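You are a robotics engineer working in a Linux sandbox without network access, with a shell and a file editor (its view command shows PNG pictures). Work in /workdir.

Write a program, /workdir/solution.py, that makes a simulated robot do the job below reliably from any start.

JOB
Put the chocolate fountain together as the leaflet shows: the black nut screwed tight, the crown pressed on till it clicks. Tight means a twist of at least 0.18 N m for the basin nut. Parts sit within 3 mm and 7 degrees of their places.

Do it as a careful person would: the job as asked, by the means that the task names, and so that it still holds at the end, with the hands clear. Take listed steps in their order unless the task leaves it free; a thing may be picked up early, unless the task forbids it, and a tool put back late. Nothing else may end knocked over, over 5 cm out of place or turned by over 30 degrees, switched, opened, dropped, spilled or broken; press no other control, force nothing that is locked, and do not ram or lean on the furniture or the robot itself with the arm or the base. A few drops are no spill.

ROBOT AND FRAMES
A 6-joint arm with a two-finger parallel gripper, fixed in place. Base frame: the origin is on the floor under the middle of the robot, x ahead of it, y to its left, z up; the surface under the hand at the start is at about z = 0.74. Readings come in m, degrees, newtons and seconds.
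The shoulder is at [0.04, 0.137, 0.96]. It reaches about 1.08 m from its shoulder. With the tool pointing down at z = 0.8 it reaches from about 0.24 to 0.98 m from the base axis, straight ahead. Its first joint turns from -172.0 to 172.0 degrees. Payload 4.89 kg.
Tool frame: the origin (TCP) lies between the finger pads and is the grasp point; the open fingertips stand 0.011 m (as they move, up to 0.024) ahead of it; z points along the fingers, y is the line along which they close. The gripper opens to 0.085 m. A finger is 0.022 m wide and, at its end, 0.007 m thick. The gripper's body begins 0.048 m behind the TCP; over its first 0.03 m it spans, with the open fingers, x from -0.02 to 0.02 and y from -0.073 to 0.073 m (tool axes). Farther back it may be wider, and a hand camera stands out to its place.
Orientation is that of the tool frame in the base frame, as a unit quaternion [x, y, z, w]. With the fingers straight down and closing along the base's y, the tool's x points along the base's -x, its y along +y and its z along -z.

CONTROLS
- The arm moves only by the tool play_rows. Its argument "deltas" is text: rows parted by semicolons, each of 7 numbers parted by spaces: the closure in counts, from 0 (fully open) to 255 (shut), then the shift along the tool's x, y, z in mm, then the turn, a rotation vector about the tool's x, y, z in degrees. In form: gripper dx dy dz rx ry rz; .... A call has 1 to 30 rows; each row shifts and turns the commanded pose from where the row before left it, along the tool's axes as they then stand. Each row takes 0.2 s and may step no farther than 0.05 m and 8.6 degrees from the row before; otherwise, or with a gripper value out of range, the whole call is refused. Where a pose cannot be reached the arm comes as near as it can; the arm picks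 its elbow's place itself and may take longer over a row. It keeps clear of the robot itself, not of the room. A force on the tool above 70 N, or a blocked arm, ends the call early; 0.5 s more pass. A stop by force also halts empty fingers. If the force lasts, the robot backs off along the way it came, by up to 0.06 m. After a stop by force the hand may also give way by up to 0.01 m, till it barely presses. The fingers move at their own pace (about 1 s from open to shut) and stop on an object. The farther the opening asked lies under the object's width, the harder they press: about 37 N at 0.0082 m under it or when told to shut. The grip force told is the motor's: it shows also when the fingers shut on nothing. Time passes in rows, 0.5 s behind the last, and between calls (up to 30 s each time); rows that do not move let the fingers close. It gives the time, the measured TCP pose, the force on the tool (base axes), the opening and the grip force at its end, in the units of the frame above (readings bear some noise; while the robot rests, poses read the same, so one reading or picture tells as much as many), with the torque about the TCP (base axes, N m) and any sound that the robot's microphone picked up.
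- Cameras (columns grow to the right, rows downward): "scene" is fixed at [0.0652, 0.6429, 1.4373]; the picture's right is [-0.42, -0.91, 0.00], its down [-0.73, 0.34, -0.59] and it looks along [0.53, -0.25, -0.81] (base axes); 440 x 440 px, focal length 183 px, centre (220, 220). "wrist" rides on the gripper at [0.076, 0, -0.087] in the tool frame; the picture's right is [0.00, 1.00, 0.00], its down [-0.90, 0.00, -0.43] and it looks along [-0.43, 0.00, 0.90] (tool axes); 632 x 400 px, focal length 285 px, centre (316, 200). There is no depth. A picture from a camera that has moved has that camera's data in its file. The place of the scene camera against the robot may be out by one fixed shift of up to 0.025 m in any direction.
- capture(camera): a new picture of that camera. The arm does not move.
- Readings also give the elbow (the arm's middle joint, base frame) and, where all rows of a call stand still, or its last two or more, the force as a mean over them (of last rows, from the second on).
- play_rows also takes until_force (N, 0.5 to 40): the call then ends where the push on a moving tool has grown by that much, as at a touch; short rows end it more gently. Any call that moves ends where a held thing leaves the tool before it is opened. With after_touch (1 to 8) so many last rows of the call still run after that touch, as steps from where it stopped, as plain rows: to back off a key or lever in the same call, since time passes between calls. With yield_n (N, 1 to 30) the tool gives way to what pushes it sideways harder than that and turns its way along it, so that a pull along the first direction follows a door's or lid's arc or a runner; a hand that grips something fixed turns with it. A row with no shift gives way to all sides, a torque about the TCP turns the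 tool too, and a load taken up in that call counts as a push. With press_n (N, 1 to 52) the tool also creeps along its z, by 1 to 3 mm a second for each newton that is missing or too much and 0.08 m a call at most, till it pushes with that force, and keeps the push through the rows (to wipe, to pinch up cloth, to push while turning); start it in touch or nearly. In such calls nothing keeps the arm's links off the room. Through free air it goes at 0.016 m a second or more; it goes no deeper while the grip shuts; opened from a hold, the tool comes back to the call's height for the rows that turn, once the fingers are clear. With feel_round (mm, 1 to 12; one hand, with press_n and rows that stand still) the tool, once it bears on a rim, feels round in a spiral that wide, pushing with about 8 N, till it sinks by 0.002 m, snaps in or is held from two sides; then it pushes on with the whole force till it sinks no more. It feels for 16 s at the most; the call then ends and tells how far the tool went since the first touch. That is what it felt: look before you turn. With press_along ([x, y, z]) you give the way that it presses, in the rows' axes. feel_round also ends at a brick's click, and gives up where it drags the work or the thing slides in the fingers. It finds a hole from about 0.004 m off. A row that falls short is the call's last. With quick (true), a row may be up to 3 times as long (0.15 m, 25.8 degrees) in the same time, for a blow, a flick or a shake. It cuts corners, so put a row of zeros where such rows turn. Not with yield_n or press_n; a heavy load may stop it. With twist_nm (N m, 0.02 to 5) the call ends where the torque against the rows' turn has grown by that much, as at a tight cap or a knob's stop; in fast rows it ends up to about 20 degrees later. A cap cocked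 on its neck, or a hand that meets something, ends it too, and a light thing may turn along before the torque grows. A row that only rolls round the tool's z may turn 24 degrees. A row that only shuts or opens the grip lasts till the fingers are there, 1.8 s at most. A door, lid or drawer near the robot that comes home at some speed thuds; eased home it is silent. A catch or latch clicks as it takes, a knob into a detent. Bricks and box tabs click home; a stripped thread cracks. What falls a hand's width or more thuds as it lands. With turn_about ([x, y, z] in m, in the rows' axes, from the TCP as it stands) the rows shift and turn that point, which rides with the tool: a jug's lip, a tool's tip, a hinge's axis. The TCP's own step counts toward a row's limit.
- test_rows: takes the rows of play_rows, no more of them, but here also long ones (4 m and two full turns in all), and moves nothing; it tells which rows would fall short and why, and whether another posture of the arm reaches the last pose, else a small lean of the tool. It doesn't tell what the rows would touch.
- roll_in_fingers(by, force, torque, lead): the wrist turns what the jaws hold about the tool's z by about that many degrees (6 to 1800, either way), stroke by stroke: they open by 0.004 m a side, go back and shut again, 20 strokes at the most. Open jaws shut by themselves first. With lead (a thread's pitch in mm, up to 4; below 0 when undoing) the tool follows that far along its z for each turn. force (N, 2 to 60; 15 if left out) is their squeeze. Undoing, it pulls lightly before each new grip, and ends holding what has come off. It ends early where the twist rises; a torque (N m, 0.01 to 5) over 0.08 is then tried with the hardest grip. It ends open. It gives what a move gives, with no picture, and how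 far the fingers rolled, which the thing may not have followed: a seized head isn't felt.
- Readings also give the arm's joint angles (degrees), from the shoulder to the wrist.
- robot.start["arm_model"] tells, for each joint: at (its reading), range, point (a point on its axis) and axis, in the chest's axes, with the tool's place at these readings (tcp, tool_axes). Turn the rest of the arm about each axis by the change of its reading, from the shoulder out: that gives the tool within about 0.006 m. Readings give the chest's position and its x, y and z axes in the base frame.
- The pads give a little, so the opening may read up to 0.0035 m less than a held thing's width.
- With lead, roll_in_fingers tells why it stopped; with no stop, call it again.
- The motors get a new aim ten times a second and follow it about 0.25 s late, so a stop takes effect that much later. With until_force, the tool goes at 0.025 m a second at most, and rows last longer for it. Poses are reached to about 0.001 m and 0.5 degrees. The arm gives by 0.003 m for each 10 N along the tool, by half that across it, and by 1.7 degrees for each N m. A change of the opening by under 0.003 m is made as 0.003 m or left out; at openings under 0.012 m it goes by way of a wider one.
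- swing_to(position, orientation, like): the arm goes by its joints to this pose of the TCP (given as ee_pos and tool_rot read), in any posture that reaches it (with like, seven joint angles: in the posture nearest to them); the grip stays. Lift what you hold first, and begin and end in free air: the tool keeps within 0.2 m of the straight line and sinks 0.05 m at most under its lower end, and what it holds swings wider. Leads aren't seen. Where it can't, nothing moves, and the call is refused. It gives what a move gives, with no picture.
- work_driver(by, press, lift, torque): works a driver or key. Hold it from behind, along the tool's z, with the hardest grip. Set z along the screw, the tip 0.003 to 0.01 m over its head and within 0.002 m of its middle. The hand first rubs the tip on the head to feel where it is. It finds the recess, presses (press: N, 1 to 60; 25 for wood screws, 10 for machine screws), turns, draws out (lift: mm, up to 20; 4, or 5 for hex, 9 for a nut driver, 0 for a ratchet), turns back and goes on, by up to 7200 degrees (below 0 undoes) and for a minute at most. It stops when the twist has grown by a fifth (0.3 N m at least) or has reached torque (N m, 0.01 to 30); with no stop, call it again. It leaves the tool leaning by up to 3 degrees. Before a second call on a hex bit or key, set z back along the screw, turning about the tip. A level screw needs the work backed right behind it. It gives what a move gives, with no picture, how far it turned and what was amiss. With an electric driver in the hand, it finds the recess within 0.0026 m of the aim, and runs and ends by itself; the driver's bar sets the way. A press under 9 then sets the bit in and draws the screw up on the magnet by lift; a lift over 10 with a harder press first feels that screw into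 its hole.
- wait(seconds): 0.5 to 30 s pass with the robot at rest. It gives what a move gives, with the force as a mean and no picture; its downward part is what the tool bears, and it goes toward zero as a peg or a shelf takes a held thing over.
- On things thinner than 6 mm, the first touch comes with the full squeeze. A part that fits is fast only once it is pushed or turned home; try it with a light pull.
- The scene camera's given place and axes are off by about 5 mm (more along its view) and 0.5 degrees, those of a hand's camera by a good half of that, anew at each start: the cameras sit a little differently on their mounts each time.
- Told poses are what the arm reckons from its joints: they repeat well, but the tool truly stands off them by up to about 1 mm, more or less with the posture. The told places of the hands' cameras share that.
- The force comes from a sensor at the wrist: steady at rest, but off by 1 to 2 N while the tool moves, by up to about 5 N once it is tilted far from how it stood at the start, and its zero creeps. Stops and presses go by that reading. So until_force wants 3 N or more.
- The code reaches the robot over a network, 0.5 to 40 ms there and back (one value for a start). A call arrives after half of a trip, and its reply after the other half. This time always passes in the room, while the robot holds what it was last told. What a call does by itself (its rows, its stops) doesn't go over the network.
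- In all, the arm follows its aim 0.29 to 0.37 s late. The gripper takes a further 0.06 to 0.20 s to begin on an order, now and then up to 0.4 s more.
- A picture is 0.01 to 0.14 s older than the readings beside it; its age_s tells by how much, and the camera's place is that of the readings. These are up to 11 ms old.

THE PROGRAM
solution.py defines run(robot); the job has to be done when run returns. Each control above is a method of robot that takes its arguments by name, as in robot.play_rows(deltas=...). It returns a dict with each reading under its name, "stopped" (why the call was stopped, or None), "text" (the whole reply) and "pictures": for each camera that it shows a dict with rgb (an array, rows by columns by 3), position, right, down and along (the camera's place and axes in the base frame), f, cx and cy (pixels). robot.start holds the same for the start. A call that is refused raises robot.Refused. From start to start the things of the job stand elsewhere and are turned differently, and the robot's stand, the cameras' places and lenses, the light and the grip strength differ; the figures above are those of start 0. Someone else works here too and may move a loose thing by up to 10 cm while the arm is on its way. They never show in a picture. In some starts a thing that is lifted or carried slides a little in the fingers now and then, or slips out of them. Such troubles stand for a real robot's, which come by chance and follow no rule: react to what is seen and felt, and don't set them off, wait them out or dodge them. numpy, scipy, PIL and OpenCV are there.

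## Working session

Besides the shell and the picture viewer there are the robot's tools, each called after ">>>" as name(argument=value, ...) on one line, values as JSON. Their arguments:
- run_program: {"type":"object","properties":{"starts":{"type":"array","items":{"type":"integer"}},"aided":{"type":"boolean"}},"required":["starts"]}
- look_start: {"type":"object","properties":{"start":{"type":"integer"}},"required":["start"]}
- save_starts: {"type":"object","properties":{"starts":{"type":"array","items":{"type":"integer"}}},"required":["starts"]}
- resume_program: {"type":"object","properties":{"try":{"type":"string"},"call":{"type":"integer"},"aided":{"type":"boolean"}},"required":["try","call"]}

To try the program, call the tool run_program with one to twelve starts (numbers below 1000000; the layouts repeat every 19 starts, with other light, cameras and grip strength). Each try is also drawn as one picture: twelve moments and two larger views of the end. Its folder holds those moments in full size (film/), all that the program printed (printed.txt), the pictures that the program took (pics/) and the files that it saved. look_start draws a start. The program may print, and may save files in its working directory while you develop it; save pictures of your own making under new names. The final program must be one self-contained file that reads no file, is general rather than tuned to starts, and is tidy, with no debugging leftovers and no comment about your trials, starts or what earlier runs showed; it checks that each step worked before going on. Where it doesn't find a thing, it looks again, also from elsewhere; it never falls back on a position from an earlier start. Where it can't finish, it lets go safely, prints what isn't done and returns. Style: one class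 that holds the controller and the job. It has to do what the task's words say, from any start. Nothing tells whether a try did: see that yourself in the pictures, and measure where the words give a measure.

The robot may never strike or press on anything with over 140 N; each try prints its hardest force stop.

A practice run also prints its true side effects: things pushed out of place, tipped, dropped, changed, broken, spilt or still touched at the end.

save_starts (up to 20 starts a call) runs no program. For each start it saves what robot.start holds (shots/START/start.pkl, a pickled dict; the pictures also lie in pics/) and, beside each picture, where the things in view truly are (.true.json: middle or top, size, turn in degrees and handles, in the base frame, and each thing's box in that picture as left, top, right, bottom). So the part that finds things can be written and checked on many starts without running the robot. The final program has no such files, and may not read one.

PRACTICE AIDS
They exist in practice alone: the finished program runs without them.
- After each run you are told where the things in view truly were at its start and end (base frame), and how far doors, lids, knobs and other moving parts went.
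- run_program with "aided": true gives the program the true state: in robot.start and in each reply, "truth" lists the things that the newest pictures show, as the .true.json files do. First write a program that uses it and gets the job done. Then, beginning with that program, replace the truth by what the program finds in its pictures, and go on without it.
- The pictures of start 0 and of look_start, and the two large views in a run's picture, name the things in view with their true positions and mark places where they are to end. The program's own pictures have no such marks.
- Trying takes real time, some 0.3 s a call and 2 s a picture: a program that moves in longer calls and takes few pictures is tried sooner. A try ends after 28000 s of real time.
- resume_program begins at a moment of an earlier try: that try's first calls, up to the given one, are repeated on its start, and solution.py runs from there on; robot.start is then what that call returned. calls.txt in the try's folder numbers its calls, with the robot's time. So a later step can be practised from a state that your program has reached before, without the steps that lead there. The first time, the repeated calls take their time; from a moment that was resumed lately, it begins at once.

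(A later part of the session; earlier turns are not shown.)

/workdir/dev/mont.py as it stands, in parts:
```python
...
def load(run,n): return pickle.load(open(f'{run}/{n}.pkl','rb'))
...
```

```bash
cd /workdir; ls; ls dev; cat dev/lib.py; cat dev/ex8.py
```

```text
dev
pics
runs
shots
solution.py
start0
cal13.pkl
ex1.py
ex2.py
ex3.py
ex4.py
ex5.py
ex6.py
ex7.py
ex8.py
fit.py
fit1.py
fit2.py
fit3.py
leaf0.png
leaf1.png
leaf2.png
leaf3.png
leaf4.png
lib.py
m.png
m2.png
mont.py
o_base_b.png
o_base_c.png
o_base_d.png
o_basin_a.png
o_basin_b.png
o_basin_c.png
o_crown_b.png
o_crown_c.png
o_crown_d.png
o_large_a.png
o_large_b.png
o_large_c.png
o_medium_b.png
o_medium_c.png
o_medium_d.png
o_small_a.png
o_small_b.png
o_small_c.png
o_tower_a.png
o_tower_b.png
o_tower_c.png
scenes0.png
scenes1.png
sheet.py
wrists.png
import numpy as np, math, pickle, time
from scipy.spatial.transform import Rotation as Rot
CAM_P=np.array([0.076,0,-0.087])
CAM_R=np.array([[0,1,0],[-0.9028,0,-0.4299],[-0.4299,0,0.9028]]).T  # columns right, down, along
def unit(v):
    v=np.asarray(v,float); return v/np.linalg.norm(v)
def down(yaw):
    """tool pointing down, tool x along heading yaw (deg)"""
    a=math.radians(yaw); x=np.array([math.cos(a),math.sin(a),0]); z=np.array([0,0,-1.])
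    return np.column_stack([x,np.cross(z,x),z])
def cam_pose(eye,target,up):
    al=unit(np.subtract(target,eye)); dn=-np.asarray(up,float); dn=unit(dn-al*(dn@al)); rt=np.cross(dn,al)
    R=np.column_stack([rt,dn,al])@CAM_R.T
    R=Rot.from_matrix(R).as_matrix()
    return np.asarray(eye)-R@CAM_P,R
class Arm:
    def __init__(s,robot):
        s.r=robot; s.last=robot.start; s.grip=0; s.n=0; s.log=[]
        s.sync()
    def sync(s):
        s.p=np.array(s.last['ee_pos']); s.R=Rot.from_quat(s.last['tool_rot']).as_matrix()
    def show(s,tag=''):
        l=s.last
        print(tag,'t',l['clock'],'pos',l['ee_pos'],'rot',l['tool_rot'],'F',l['force'],'T',l['ft_torque'],'gap',l['finger_gap'],l['gripper_force'],'q',l['joint angles'],'stop',l['stopped'])
    def rows(s,p,R,step=0.04,turn=8.0):
        rv=Rot.from_matrix(s.R.T@R).as_rotvec()
        n=max(1,int(math.ceil(max(np.linalg.norm(p-s.p)/step,math.degrees(np.linalg.norm(rv))/turn))))
        out=[];Rk=s.R
        for k in range(n):
            d=Rk.T@(p-s.p)/n*1000
            out.append([s.grip,*d,*np.degrees(rv/n)]); Rk=Rk@Rot.from_rotvec(rv/n).as_matrix()
        return out
    def play(s,rows,**kw):
        txt='; '.join('%d '%r[0]+' '.join('%.3f'%v for v in r[1:]) for r in rows)
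        s.last=s.r.play_rows(deltas=txt,**kw); return s.last
    def move(s,p,R=None,step=0.04,**kw):
        p=np.array(p,float); R=s.R if R is None else R
        rows=s.rows(p,R,step)
        for i in range(0,len(rows),30):
            s.play(rows[i:i+30],**kw)
            if s.last['stopped']: s.sync(); return s.last
        s.p,s.R=p,R
        return s.last
    def swing(s,p,R,**kw):
        s.last=s.r.swing_to(position=[float(v) for v in p],orientation=[float(v) for v in Rot.from_matrix(R).as_quat()],**kw); s.sync(); return s.last
    def snap(s,tag,cam='wrist'):
        r=s.r.capture(camera=cam); pic=r['pictures'][cam]
        pickle.dump(dict(pic=pic,truth=r.get('truth'),ee=s.last['ee_pos'],rot=s.last['tool_rot']),open(f'{tag}.pkl','wb'))
        return pic
class Kin:
    def __init__(s,start):
        if 'arm_model' not in start:
            s.range=np.array([[-170,170],[-95,112],[2,164],[-66,273],[-170,170],[-175,175.]]); s.o=np.array([.06,0,.96]); s.a2,s.a3,s.d4,s.d5,s.d6=.425,.392,.134,.1,.242; return
        m=start['arm_model']; P=np.array(m['point']); s.range=np.array(m['range'])[[0,1,3,4,5,6]]
        s.o=np.array(start['chest position'])+P[0]; n=np.array(m['axis'][1])
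        flat=lambda v: np.linalg.norm(v-n*(v@n))
        s.a2=flat(P[3]-P[1]); s.a3=flat(P[4]-P[3]); s.d4=(P[5]-P[0])@n
        s.d5=np.linalg.norm(P[6]-P[5]-np.array(m['axis'][6])*((P[6]-P[5])@np.array(m['axis'][6])))
        s.d6=(np.array(m['tcp'])-P[5])@np.array(m['axis'][6])
    def ik(s,p,R):
        z=R[:,2]; w=p-s.d6*z-s.o; r=math.hypot(w[0],w[1])
        if r<=s.d4: return None
        q1=math.atan2(w[1],w[0])-math.asin(s.d4/r)
        e=np.array([math.cos(q1),math.sin(q1),0]); n=np.array([-e[1],e[0],0])
        q6=math.acos(np.clip(z@n,-1,1)); pitch=math.atan2(z@e,-z[2])
        b=e*math.cos(pitch)+np.array([0,0,math.sin(pitch)])
        w1=w-s.d5*b; u,v=w1@e,w1[2]; c=(u*u+v*v-s.a2**2-s.a3**2)/(2*s.a2*s.a3)
        if abs(c)>1: return None
        q4=math.acos(c); q2=math.atan2(u,v)-math.atan2(s.a3*math.sin(q4),s.a2+s.a3*c)
        q7=math.atan2(R[:,1]@b,-R[:,0]@b)
        return np.degrees([q1,q2,q4,q2+q4+pitch,q6,q7])
    def ok(s,p,R,m=3):
        q=s.ik(np.asarray(p,float),R)
        return q is not None and np.all(q>s.range[:,0]+m) and np.all(q<s.range[:,1]-m)
Z=np.array([0,0,1.])
def hd(a): return np.array([math.cos(math.radians(a)),math.sin(math.radians(a)),0])
def tilted(head,tilt):
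    """fingers lean toward heading `head` by tilt; camera on the low side"""
    h=hd(head); t=math.radians(tilt); z=h*math.sin(t)-Z*math.cos(t); x=-h*math.cos(t)-Z*math.sin(t)
    return np.column_stack([x,np.cross(z,x),z])
def bearing(p): return math.degrees(math.atan2(p[1],p[0]-0.06))
class Ex(Arm):
    def __init__(s,robot):
        super().__init__(robot); s.K=Kin(robot.start); s.T={}; s.upd(robot.start)
    def upd(s,r):
        for t in r.get('truth') or []: s.T[t['name'].replace('fountain','').replace('white','').replace('tier','').replace('basin nut','nut').strip()]=t
    def look(s,tag,*names,wrist=True):
        if wrist: s.snap(tag)
        r=s.r.capture(camera='scene'); s.upd(r)
        for n in names: print('   TRUE',tag,n,s.T[n]['centre'],'yaw',s.T[n]['yaw'],'tilt',s.T[n]['tilt'],s.T[n]['foot_top_z'])
    def xy(s,n): return np.array([*s.T[n]['centre'][:2],0])
    def go(s,p,R=None,step=0.04,**kw):
        R=s.R if R is None else R
        if not s.K.ok(p,R,1): raise RuntimeError(f'unreachable {p} {s.K.ik(np.array(p),R)}')
        s.move(p,R,step,**kw)
        if s.last['stopped']: s.show('STOP')
    def fingers(s,c,n=1):
        s.grip=c; s.play([[c,0,0,0,0,0,0]]*n); s.say('fingers %d'%c)
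    def opening(s,w): s.fingers(int(round(255*(1-w/0.085))))
    def say(s,tag):
        l=s.last
        print(tag,'t',l['clock'],'pos',l['ee_pos'],'F',l['force'],'T',l['ft_torque'],'gap',l['finger_gap'],l['gripper_force'],'stop',l['stopped'],{k:v for k,v in l.items() if k not in ('stopped','text','clock','ee_pos','tool_rot','force','ft_torque','finger_gap','gripper_force','joint angles','elbow',"joints allow a turn about the tool's z of",'chest position','chest axes','truth','pictures')})
    def rest(s,tag='rest'): s.last=s.r.wait(seconds=0.5); s.say(tag)
def polar(a,p,R,head):
    p=np.array(p,float); o=np.array([0.06,0,0])
    b0,b1=bearing(a.p),bearing(p); r0,r1=np.linalg.norm((a.p-o)[:2]),np.linalg.norm((p-o)[:2]); z0=a.p[2]; h0=a.head
    n=int(max(abs(b1-b0)*0.0175*max(r0,r1)/0.03,abs(r1-r0)/0.03,abs(p[2]-z0)/0.03,abs(head-h0)/8,1))+1
    rows=[]
    for k in range(1,n+1):
        t=k/n; q=o+hd(b0+(b1-b0)*t)*(r0+(r1-r0)*t)+Z*(z0+(p[2]-z0)*t); Rk=down(h0+(head-h0)*t)
        rows+=a.rows(q,Rk,0.049,8.5); a.p,a.R=q,Rk
    for i in range(0,len(rows),30):
        a.play(rows[i:i+30])
        if a.last['stopped']: a.show('STOP')
    a.head=head
def run(robot):
    a=Ex(robot); a.head=180; B=a.xy('base'); be=bearing(B); o=np.array([0.06,0,0])
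    pickle.dump(robot.start,open('start.pkl','wb'))
    a.move([*a.p[:2],1.09]); k=0
    for r,db in [(0.48,38),(0.48,12),(0.48,-15),(0.76,-15),(0.76,12),(0.76,38)]:
        polar(a,o+hd(be+db)*r+Z*1.09,None,be+db+180); a.last=robot.wait(seconds=0.5); a.snap(f'v{k}'); k+=1
    for i,dh in enumerate((-100,0,100)):
        h=be+180+dh; p=B+hd(h)*0.02+Z*0.955
        if i==0: polar(a,p+Z*0.12,None,h)
        polar(a,p,None,h); a.snap(f'c{i}'); a.show('c'); print('   wanted',p.round(4),Rot.from_matrix(down(h)).as_quat().round(3))
    for i in range(3):
        m=np.array(a.last['ee_pos']); Rm=Rot.from_quat(a.last['tool_rot']).as_matrix()
        print('err',((m-p)*1e3).round(1),np.degrees(Rot.from_matrix(Rm@down(h).T).as_rotvec()).round(2))
        a.move(a.p+p-m,down(h)@Rm.T@a.R)
    a.snap('scene','scene')
```

```bash
cd /workdir; cat dev/fit.py; cat dev/fit2.py | head -120; cat dev/mont.py; ls runs; ls runs/010_start19; cat start0/pics/000_wrist.true.json 2>/dev/null | head -50
```

```text
import pickle,glob,numpy as np,cv2,os
from scipy.spatial.transform import Rotation as Rot
from scipy.ndimage import map_coordinates,gaussian_filter
from scipy.optimize import least_squares
class V:
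    def __init__(s,f):
        d=pickle.load(open(f,'rb')); p=d['pic']; s.name=os.path.basename(f)[:-4]; s.d=d
        s.rgb=p['rgb']; s.C=np.array(p['position']); s.R=Rot.from_matrix(np.column_stack([p['right'],p['down'],p['along']])).as_matrix(); s.f=p['f']; s.c=np.array([p['cx'],p['cy']])
        g=np.log(s.rgb.astype(np.float32)+12)
        s.gx=np.stack([gaussian_filter(g[...,k],0.8,order=(0,1)) for k in range(3)]); s.gy=np.stack([gaussian_filter(g[...,k],0.8,order=(1,0)) for k in range(3)])
        s.T={t['name']:t for t in d['truth'] or []}
        m=np.ones(s.rgb.shape[:2],np.uint8)
        poly=np.array([[184,247],[212,247],[220,285],[195,335],[175,400],[0,400],[0,338],[60,338],[125,318]])
        cv2.fillPoly(m,[poly,np.column_stack([632-poly[:,0],poly[:,1]])],0); s.mask=m
    def proj(s,P,cal):
        q=((P-s.C)@s.R-cal[:3])@Rot.from_rotvec(cal[3:6]).as_matrix()
        u=q[...,:2]/q[...,2:]
        if len(cal)>6: u=u*(1+cal[6]+cal[7]*(u**2).sum(-1,keepdims=True))
        return u*s.f+s.c-0.5
    def edge(s,uv,n):
        co=[uv[...,1],uv[...,0]]
        g=np.stack([map_coordinates(s.gx[k],co,order=1)*n[...,0]+map_coordinates(s.gy[k],co,order=1)*n[...,1] for k in range(3)])
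        return np.sqrt((g**2).mean(0))*map_coordinates(s.mask,co,order=0)
A=np.linspace(0,2*np.pi,90,endpoint=False)
def circ(xy,r,z,A=A): return np.stack([xy[0]+r*np.cos(A),xy[1]+r*np.sin(A),z+0*A],-1)
def normals(v,xy,r,z,cal):
    uv=v.proj(circ(xy,r,z),cal); t=v.proj(circ(xy,r,z,A+1e-3),cal)-uv; t/=np.linalg.norm(t,axis=-1,keepdims=True)
    return uv,np.stack([t[:,1],-t[:,0]],-1)
def search(v,uv,n,w):
    o=np.arange(-w,w+.01,0.25); e=v.edge(uv[:,None]+o[None,:,None]*n[:,None],n[:,None])
    pk=(e[:,1:-1]>e[:,:-2])&(e[:,1:-1]>=e[:,2:]); sc=np.where(pk,e[:,1:-1]*np.exp(-0.5*(o[1:-1]/w)**2),0); k=sc.argmax(1)+1; i=np.arange(len(k))
    a,b,c=e[i,k-1],e[i,k],e[i,k+1]; off=o[k]+0.25*0.5*(a-c)/np.minimum(a-2*b+c,-1e-9)
    ok=(sc.max(1)>0.02)&(e.min(1)>0)
    return uv+off[:,None]*n,ok
from fit1 import *
import sys
C={'base':[(53,77)],'basin':[(80.3,43),(84.5,43),(12.5,3)],'large':[(21.5,42),(25.3,42)],'medium':[(18,37),(21.8,37)],'small':[(15.5,33),(18.5,33)],'tower':[(12.3,158),(14.3,158)],'crown':[(25.5,32),(27.5,32)]}
keys=list(C)
xy0={k:np.array(views[k][0].T[N[k]]['centre'][:2]) for k in keys}
nc=8
def unpack(x):
    cal=x[:nc]*np.array([1e-3]*3+[np.pi/180]*3+[1e-2]*2); i=nc; xy={};cc={}
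    for k in keys:
        xy[k]=xy0[k]+x[i:i+2]*1e-3; i+=2; cc[k]=[]
        for c in C[k]: cc[k].append(((c[0]+x[i])*1e-3,0.74+(c[1]+x[i+1])*1e-3)); i+=2
    return cal,xy,cc
n=nc+sum(2+2*len(C[k]) for k in keys); x=np.zeros(n); x[2]=3
for it,w in enumerate([4,4,3,3,2,2,1.5,1.5,1.5,1.5]):
    cal,xy,cc=unpack(x); obs=[]
    for k in keys:
        for v in views[k]:
            if v.name in('basin_d','basin_e'): continue
            for j,(r,z) in enumerate(cc[k]):
                uv,nn=normals(v,xy[k],r,z,cal); t,ok=search(v,uv,nn,w); obs.append((k,v,j,t[ok],nn[ok],ok))
    def res(x,split=False):
        cal,xy,cc=unpack(x)
        r=[((v.proj(circ(xy[k],*cc[k][j])[ok],cal)-t)*nn).sum(1) for k,v,j,t,nn,ok in obs]
        if split: return r
        return np.concatenate(r+[x[:6]*[.1,.1,.1,1,1,1],x[6:8]*(30 if it<6 or len(sys.argv)>1 else 0.1),x[nc:]*(0.3 if it>3 else 3)])
    x=least_squares(res,x,loss='cauchy',f_scale=w/4,max_nfev=8).x
    print(it,x[:nc].round(2),np.median(np.abs(res(x))).round(3))
cal,xy,cc=unpack(x)
for k in keys: print(k,((xy[k]-xy0[k])*1e3).round(2),[(round(r*1e3,2),round((z-.74)*1e3,2)) for r,z in cc[k]])
pickle.dump(dict(cal=cal,xy=xy),open('cal13.pkl','wb'))
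ims=[]
for k in keys:
    for v in views[k][:3]:
        c=v.proj(np.array([*xy[k],cc[k][0][1]]),cal); im=cv2.resize(v.rgb,None,fx=3,fy=3,interpolation=cv2.INTER_CUBIC).copy()
        for r,z in cc[k]:
            for p in v.proj(circ(xy[k],r,z),cal): cv2.circle(im,tuple(((p+.5)*3).astype(int)),1,(0,255,0),-1)
        cv2.imwrite(f'o_{v.name}.png',im[:,:,::-1])
import pickle,cv2,numpy as np,sys,os
def load(run,n): return pickle.load(open(f'{run}/{n}.pkl','rb'))
def mont(ims,cols,out):
    h=max(i.shape[0] for i in ims);w=max(i.shape[1] for i in ims)
    ims=[cv2.copyMakeBorder(i,0,h-i.shape[0],0,w-i.shape[1],0) for i in ims]
    while len(ims)%cols: ims.append(np.zeros_like(ims[0]))
    cv2.imwrite(out,np.vstack([np.hstack(ims[i:i+cols]) for i in range(0,len(ims),cols)])[:,:,::-1])
if __name__=='__main__':
    run,cols,sc=sys.argv[1],int(sys.argv[2]),float(sys.argv[3]); ims=[]
    for n in sys.argv[4:]:
        im=load(run,n)['pic']['rgb']; im=cv2.resize(im,None,fx=sc,fy=sc,interpolation=cv2.INTER_CUBIC).copy()
        cv2.putText(im,n,(5,20),0,0.6,(255,255,0),2); ims.append(im)
    mont(ims,cols,'/workdir/dev/m.png')
002_start0
003_start0
004_start13
005_start18
006_start18
007_start18
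008_start18
009_start18
010_start19
010_start20
010_start21
010_start22
010_start23
010_start24
010_start25
010_start26
010_start27
010_start28
c0.pkl
c1.pkl
c2.pkl
calls.txt
film
film.png
pics
printed.txt
scene.pkl
solution.py
start.pkl
v0.pkl
v1.pkl
v2.pkl
v3.pkl
v4.pkl
v5.pkl
```

```bash
cd /workdir; cat dev/fit1.py | head -60; python3 dev/mont.py runs/010_start19 3 1.0 v0 v1 v2 v3 v4 v5 c0 c1 c2; python3 -c "
import pickle
d=pickle.load(open('runs/010_start19/v0.pkl','rb'))
for t in d['truth']: print(t)
s=pickle.load(open('runs/010_start19/start.pkl','rb'))
print({k:v for k,v in s.items() if k not in('pictures','truth')})
"
```

```text
from fit import *
N={'base':'fountain base','basin':'fountain basin','large':'large fountain tier','medium':'medium fountain tier','small':'small fountain tier','nut':'basin nut','tower':'fountain tower','crown':'fountain crown','auger':'white auger'}
run='/workdir/runs/004_start13'
views={k:[V(f) for f in sorted(glob.glob(f'{run}/{k}_?.pkl')) if 'base_a' not in f] for k in N}
def acc(k,xy,cal,rs,zs):
    out=np.zeros((len(zs),len(rs)))
    for v in views[k]:
        r,z=np.meshgrid(rs,zs); Aa=A[::2]
        f=lambda a: v.proj(np.stack([xy[0]+r[...,None]*np.cos(a),xy[1]+r[...,None]*np.sin(a),z[...,None]+0*a],-1),cal)
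        uv=f(Aa); t=f(Aa+1e-3)-uv; t/=np.linalg.norm(t,axis=-1,keepdims=True)+1e-12
        out+=np.sqrt(v.edge(uv,np.stack([t[...,1],-t[...,0]],-1))).mean(-1)
    return out
if __name__=='__main__':
  import sys
  try: S=pickle.load(open('cal13.pkl','rb'))
  except: S=dict(cal=np.zeros(6),xy={})
  ims=[]
  for k,R_,H in [('base',.075,.105),('basin',.09,.05),('large',.07,.05),('medium',.055,.05),('small',.045,.05),('nut',.025,.05),('crown',.035,.05),('tower',.03,.165)]:
    xy=S['xy'].get(k,views[k][0].T[N[k]]['centre'][:2])
    rs=np.arange(0.002,R_,0.00025); zs=0.74+np.arange(-0.005,H,0.00025)
    a=acc(k,xy,S['cal'],rs,zs)
    from scipy.ndimage import maximum_filter
    b=a-gaussian_filter(a,6); pk=np.argwhere((b==maximum_filter(b,7))); pk=sorted(pk,key=lambda p:-b[tuple(p)])[:9]
    print(k,[(round(float(rs[j])*1000,1),round(float(zs[i]-.74)*1000,1),round(float(b[i,j]),2)) for i,j in pk])
    im=cv2.applyColorMap((255*(a-a.min())/(a.max()-a.min())).astype(np.uint8)[::-1],cv2.COLORMAP_INFERNO); ims.append(im)
  h=max(i.shape[0] for i in ims)
  cv2.imwrite('m.png',np.hstack([cv2.copyMakeBorder(i,h-i.shape[0],0,0,6,0) for i in ims]))
{'name': 'fountain base', 'centre': [0.492, 0.537, 0.788], 'size': [0.14, 0.146, 0.097], 'yaw': -12.0, 'tilt': 0, 'foot_top_z': [0.74, 0.837]}
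{'name': 'fountain basin', 'centre': [0.223, 0.529, 0.761], 'size': [0.168, 0.164, 0.043], 'yaw': -45.0, 'tilt': 0, 'foot_top_z': [0.74, 0.783]}
{'name': 'fountain tower', 'centre': [0.386, 0.692, 0.819], 'size': [0.049, 0.049, 0.158], 'yaw': 11.0, 'tilt': 0, 'foot_top_z': [0.74, 0.898]}
{'name': 'white auger', 'centre': [0.809, 0.721, 0.835], 'size': [0.023, 0.023, 0.178], 'yaw': -95.0, 'tilt': 0, 'foot_top_z': [0.746, 0.924]}
{'name': 'large fountain tier', 'centre': [0.766, 0.494, 0.761], 'size': [0.128, 0.128, 0.042], 'yaw': 36.0, 'tilt': 0, 'foot_top_z': [0.74, 0.782]}
{'name': 'medium fountain tier', 'centre': [0.689, 0.673, 0.758], 'size': [0.1, 0.1, 0.037], 'yaw': -81.0, 'tilt': 0, 'foot_top_z': [0.74, 0.777]}
{'name': 'small fountain tier', 'centre': [0.542, 0.691, 0.756], 'size': [0.076, 0.076, 0.033], 'yaw': 176.0, 'tilt': 0, 'foot_top_z': [0.74, 0.773]}
{'name': 'fountain crown', 'centre': [0.182, 0.787, 0.756], 'size': [0.056, 0.056, 0.032], 'yaw': -41.0, 'tilt': 0, 'foot_top_z': [0.74, 0.772]}
{'name': 'pink box lid flap', 'centre': [0.06, 0.39, 0.741], 'handles': [[0.074, 0.39, 0.741]], 'moves': 'turns', 'axis': [0.0, -1.0, 0.0], 'pivot': [0.039, 0.39, 0.741], 'now': 0.0, 'shut_open': [90.0, 0.0]}
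{'name': 'pink box left lid wing', 'centre': [-0.039, 0.487, 0.741], 'handles': [[-0.027, 0.502, 0.741]], 'moves': 'turns', 'axis': [1.0, 0.0, 0.0], 'pivot': [-0.042, 0.467, 0.741], 'now': 0.0, 'shut_open': [90.0, 0.0]}
{'name': 'pink box lid', 'centre': [-0.042, 0.39, 0.741], 'moves': 'turns', 'axis': [0.0, -1.0, 0.0], 'pivot': [-0.124, 0.39, 0.741], 'now': 0.0, 'shut_open': [90.0, 0.0]}
{'name': 'pink box right lid wing', 'centre': [-0.039, 0.293, 0.741], 'handles': [[-0.027, 0.278, 0.741]], 'moves': 'turns', 'axis': [-1.0, 0.0, 0.0], 'pivot': [-0.042, 0.313, 0.741], 'now': 0.0, 'shut_open': [90.0, 0.0]}
{'name': 'pink box left back ear', 'centre': [-0.15, 0.497, 0.741], 'handles': [[-0.128, 0.487, 0.741]], 'moves': 'turns', 'axis': [0.0, -1.0, 0.0], 'pivot': [-0.178, 0.498, 0.741], 'now': 0.0, 'shut_open': [90.0, 0.0]}
{'name': 'pink box back wall', 'centre': [-0.149, 0.39, 0.741], 'moves': 'turns', 'axis': [0.0, -1.0, 0.0], 'pivot': [-0.175, 0.39, 0.741], 'now': -0.0, 'shut_open': [90.0, 0.0]}
{'stopped': None, 'text': 'clock: 0.0\nee_pos: [0.2472, 0.5484, 1.0136]\ntool_rot: [0.0, 1.0, 0.0, 0.0]\nforce: [0.0, 0.0, 0.0]\nft_torque: [0.0, 0.0, 0.0]\nfinger_gap: 0.0851\ngripper_force: 0.0\njoint angles: [57.8, 12.3, 0.0, 95.5, 107.8, 90.0, 57.8]\nelbow: [0.102, 0.0801, 1.375]\nchest position: [0.0002, 0.0001, 0.9601]\nchest axes: [[1.0, -0.0002, 0.0], [0.0002, 1.0, 0.0], [0.0, 0.0, 1.0]]', 'clock': 0.0, 'ee_pos': [0.2472, 0.5484, 1.0136], 'tool_rot': [0.0, 1.0, 0.0, 0.0], 'force': [0.0, 0.0, 0.0], 'ft_torque': [0.0, 0.0, 0.0], 'finger_gap': 0.0851, 'gripper_force': 0.0, 'joint angles': [57.8, 12.3, 0.0, 95.5, 107.8, 90.0, 57.8], 'elbow': [0.102, 0.0801, 1.375], 'chest position': [0.0002, 0.0001, 0.9601], 'chest axes': [[1.0, -0.0002, 0.0], [0.0002, 1.0, 0.0], [0.0, 0.0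, 1.0]], 'arm_model': {'at': [57.81, 12.27, 0.0, 95.49, 107.81, 90.01, 57.79], 'range': [[-170.0, 170.0], [-95.0, 112.0], [0.0, 0.0], [2.0, 164.0], [-66.0, 273.0], [-170.0, 170.0], [-175.0, 175.0]], 'point': [[0.06, 0.0, 0.0], [-0.0568, 0.0735, 0.0], [-0.0568, 0.0735, 0.0], [0.1022, 0.0802, 0.4153], [0.3011, 0.3961, 0.2957], [0.1936, 0.4637, 0.2957], [0.2469, 0.5484, 0.1958]], 'axis': [[0.0, 0.0, 1.0], [-0.8463, 0.5328, 0.0], [0.0, 0.0, 0.0], [-0.8463, 0.5328, 0.0], [0.8463, -0.5328, 0.0], [-0.5328, -0.8463, -0.0007], [0.0005, 0.0006, -1.0]], 'slides': [False, False, False, False, False, False, False], 'tcp': [0.247, 0.5485, 0.0537], 'tool_axes': [[-1.0, -0.0002, -0.0005], [-0.0002, 1.0, 0.0006], [0.0005, 0.0006, -1.0]]}}
```

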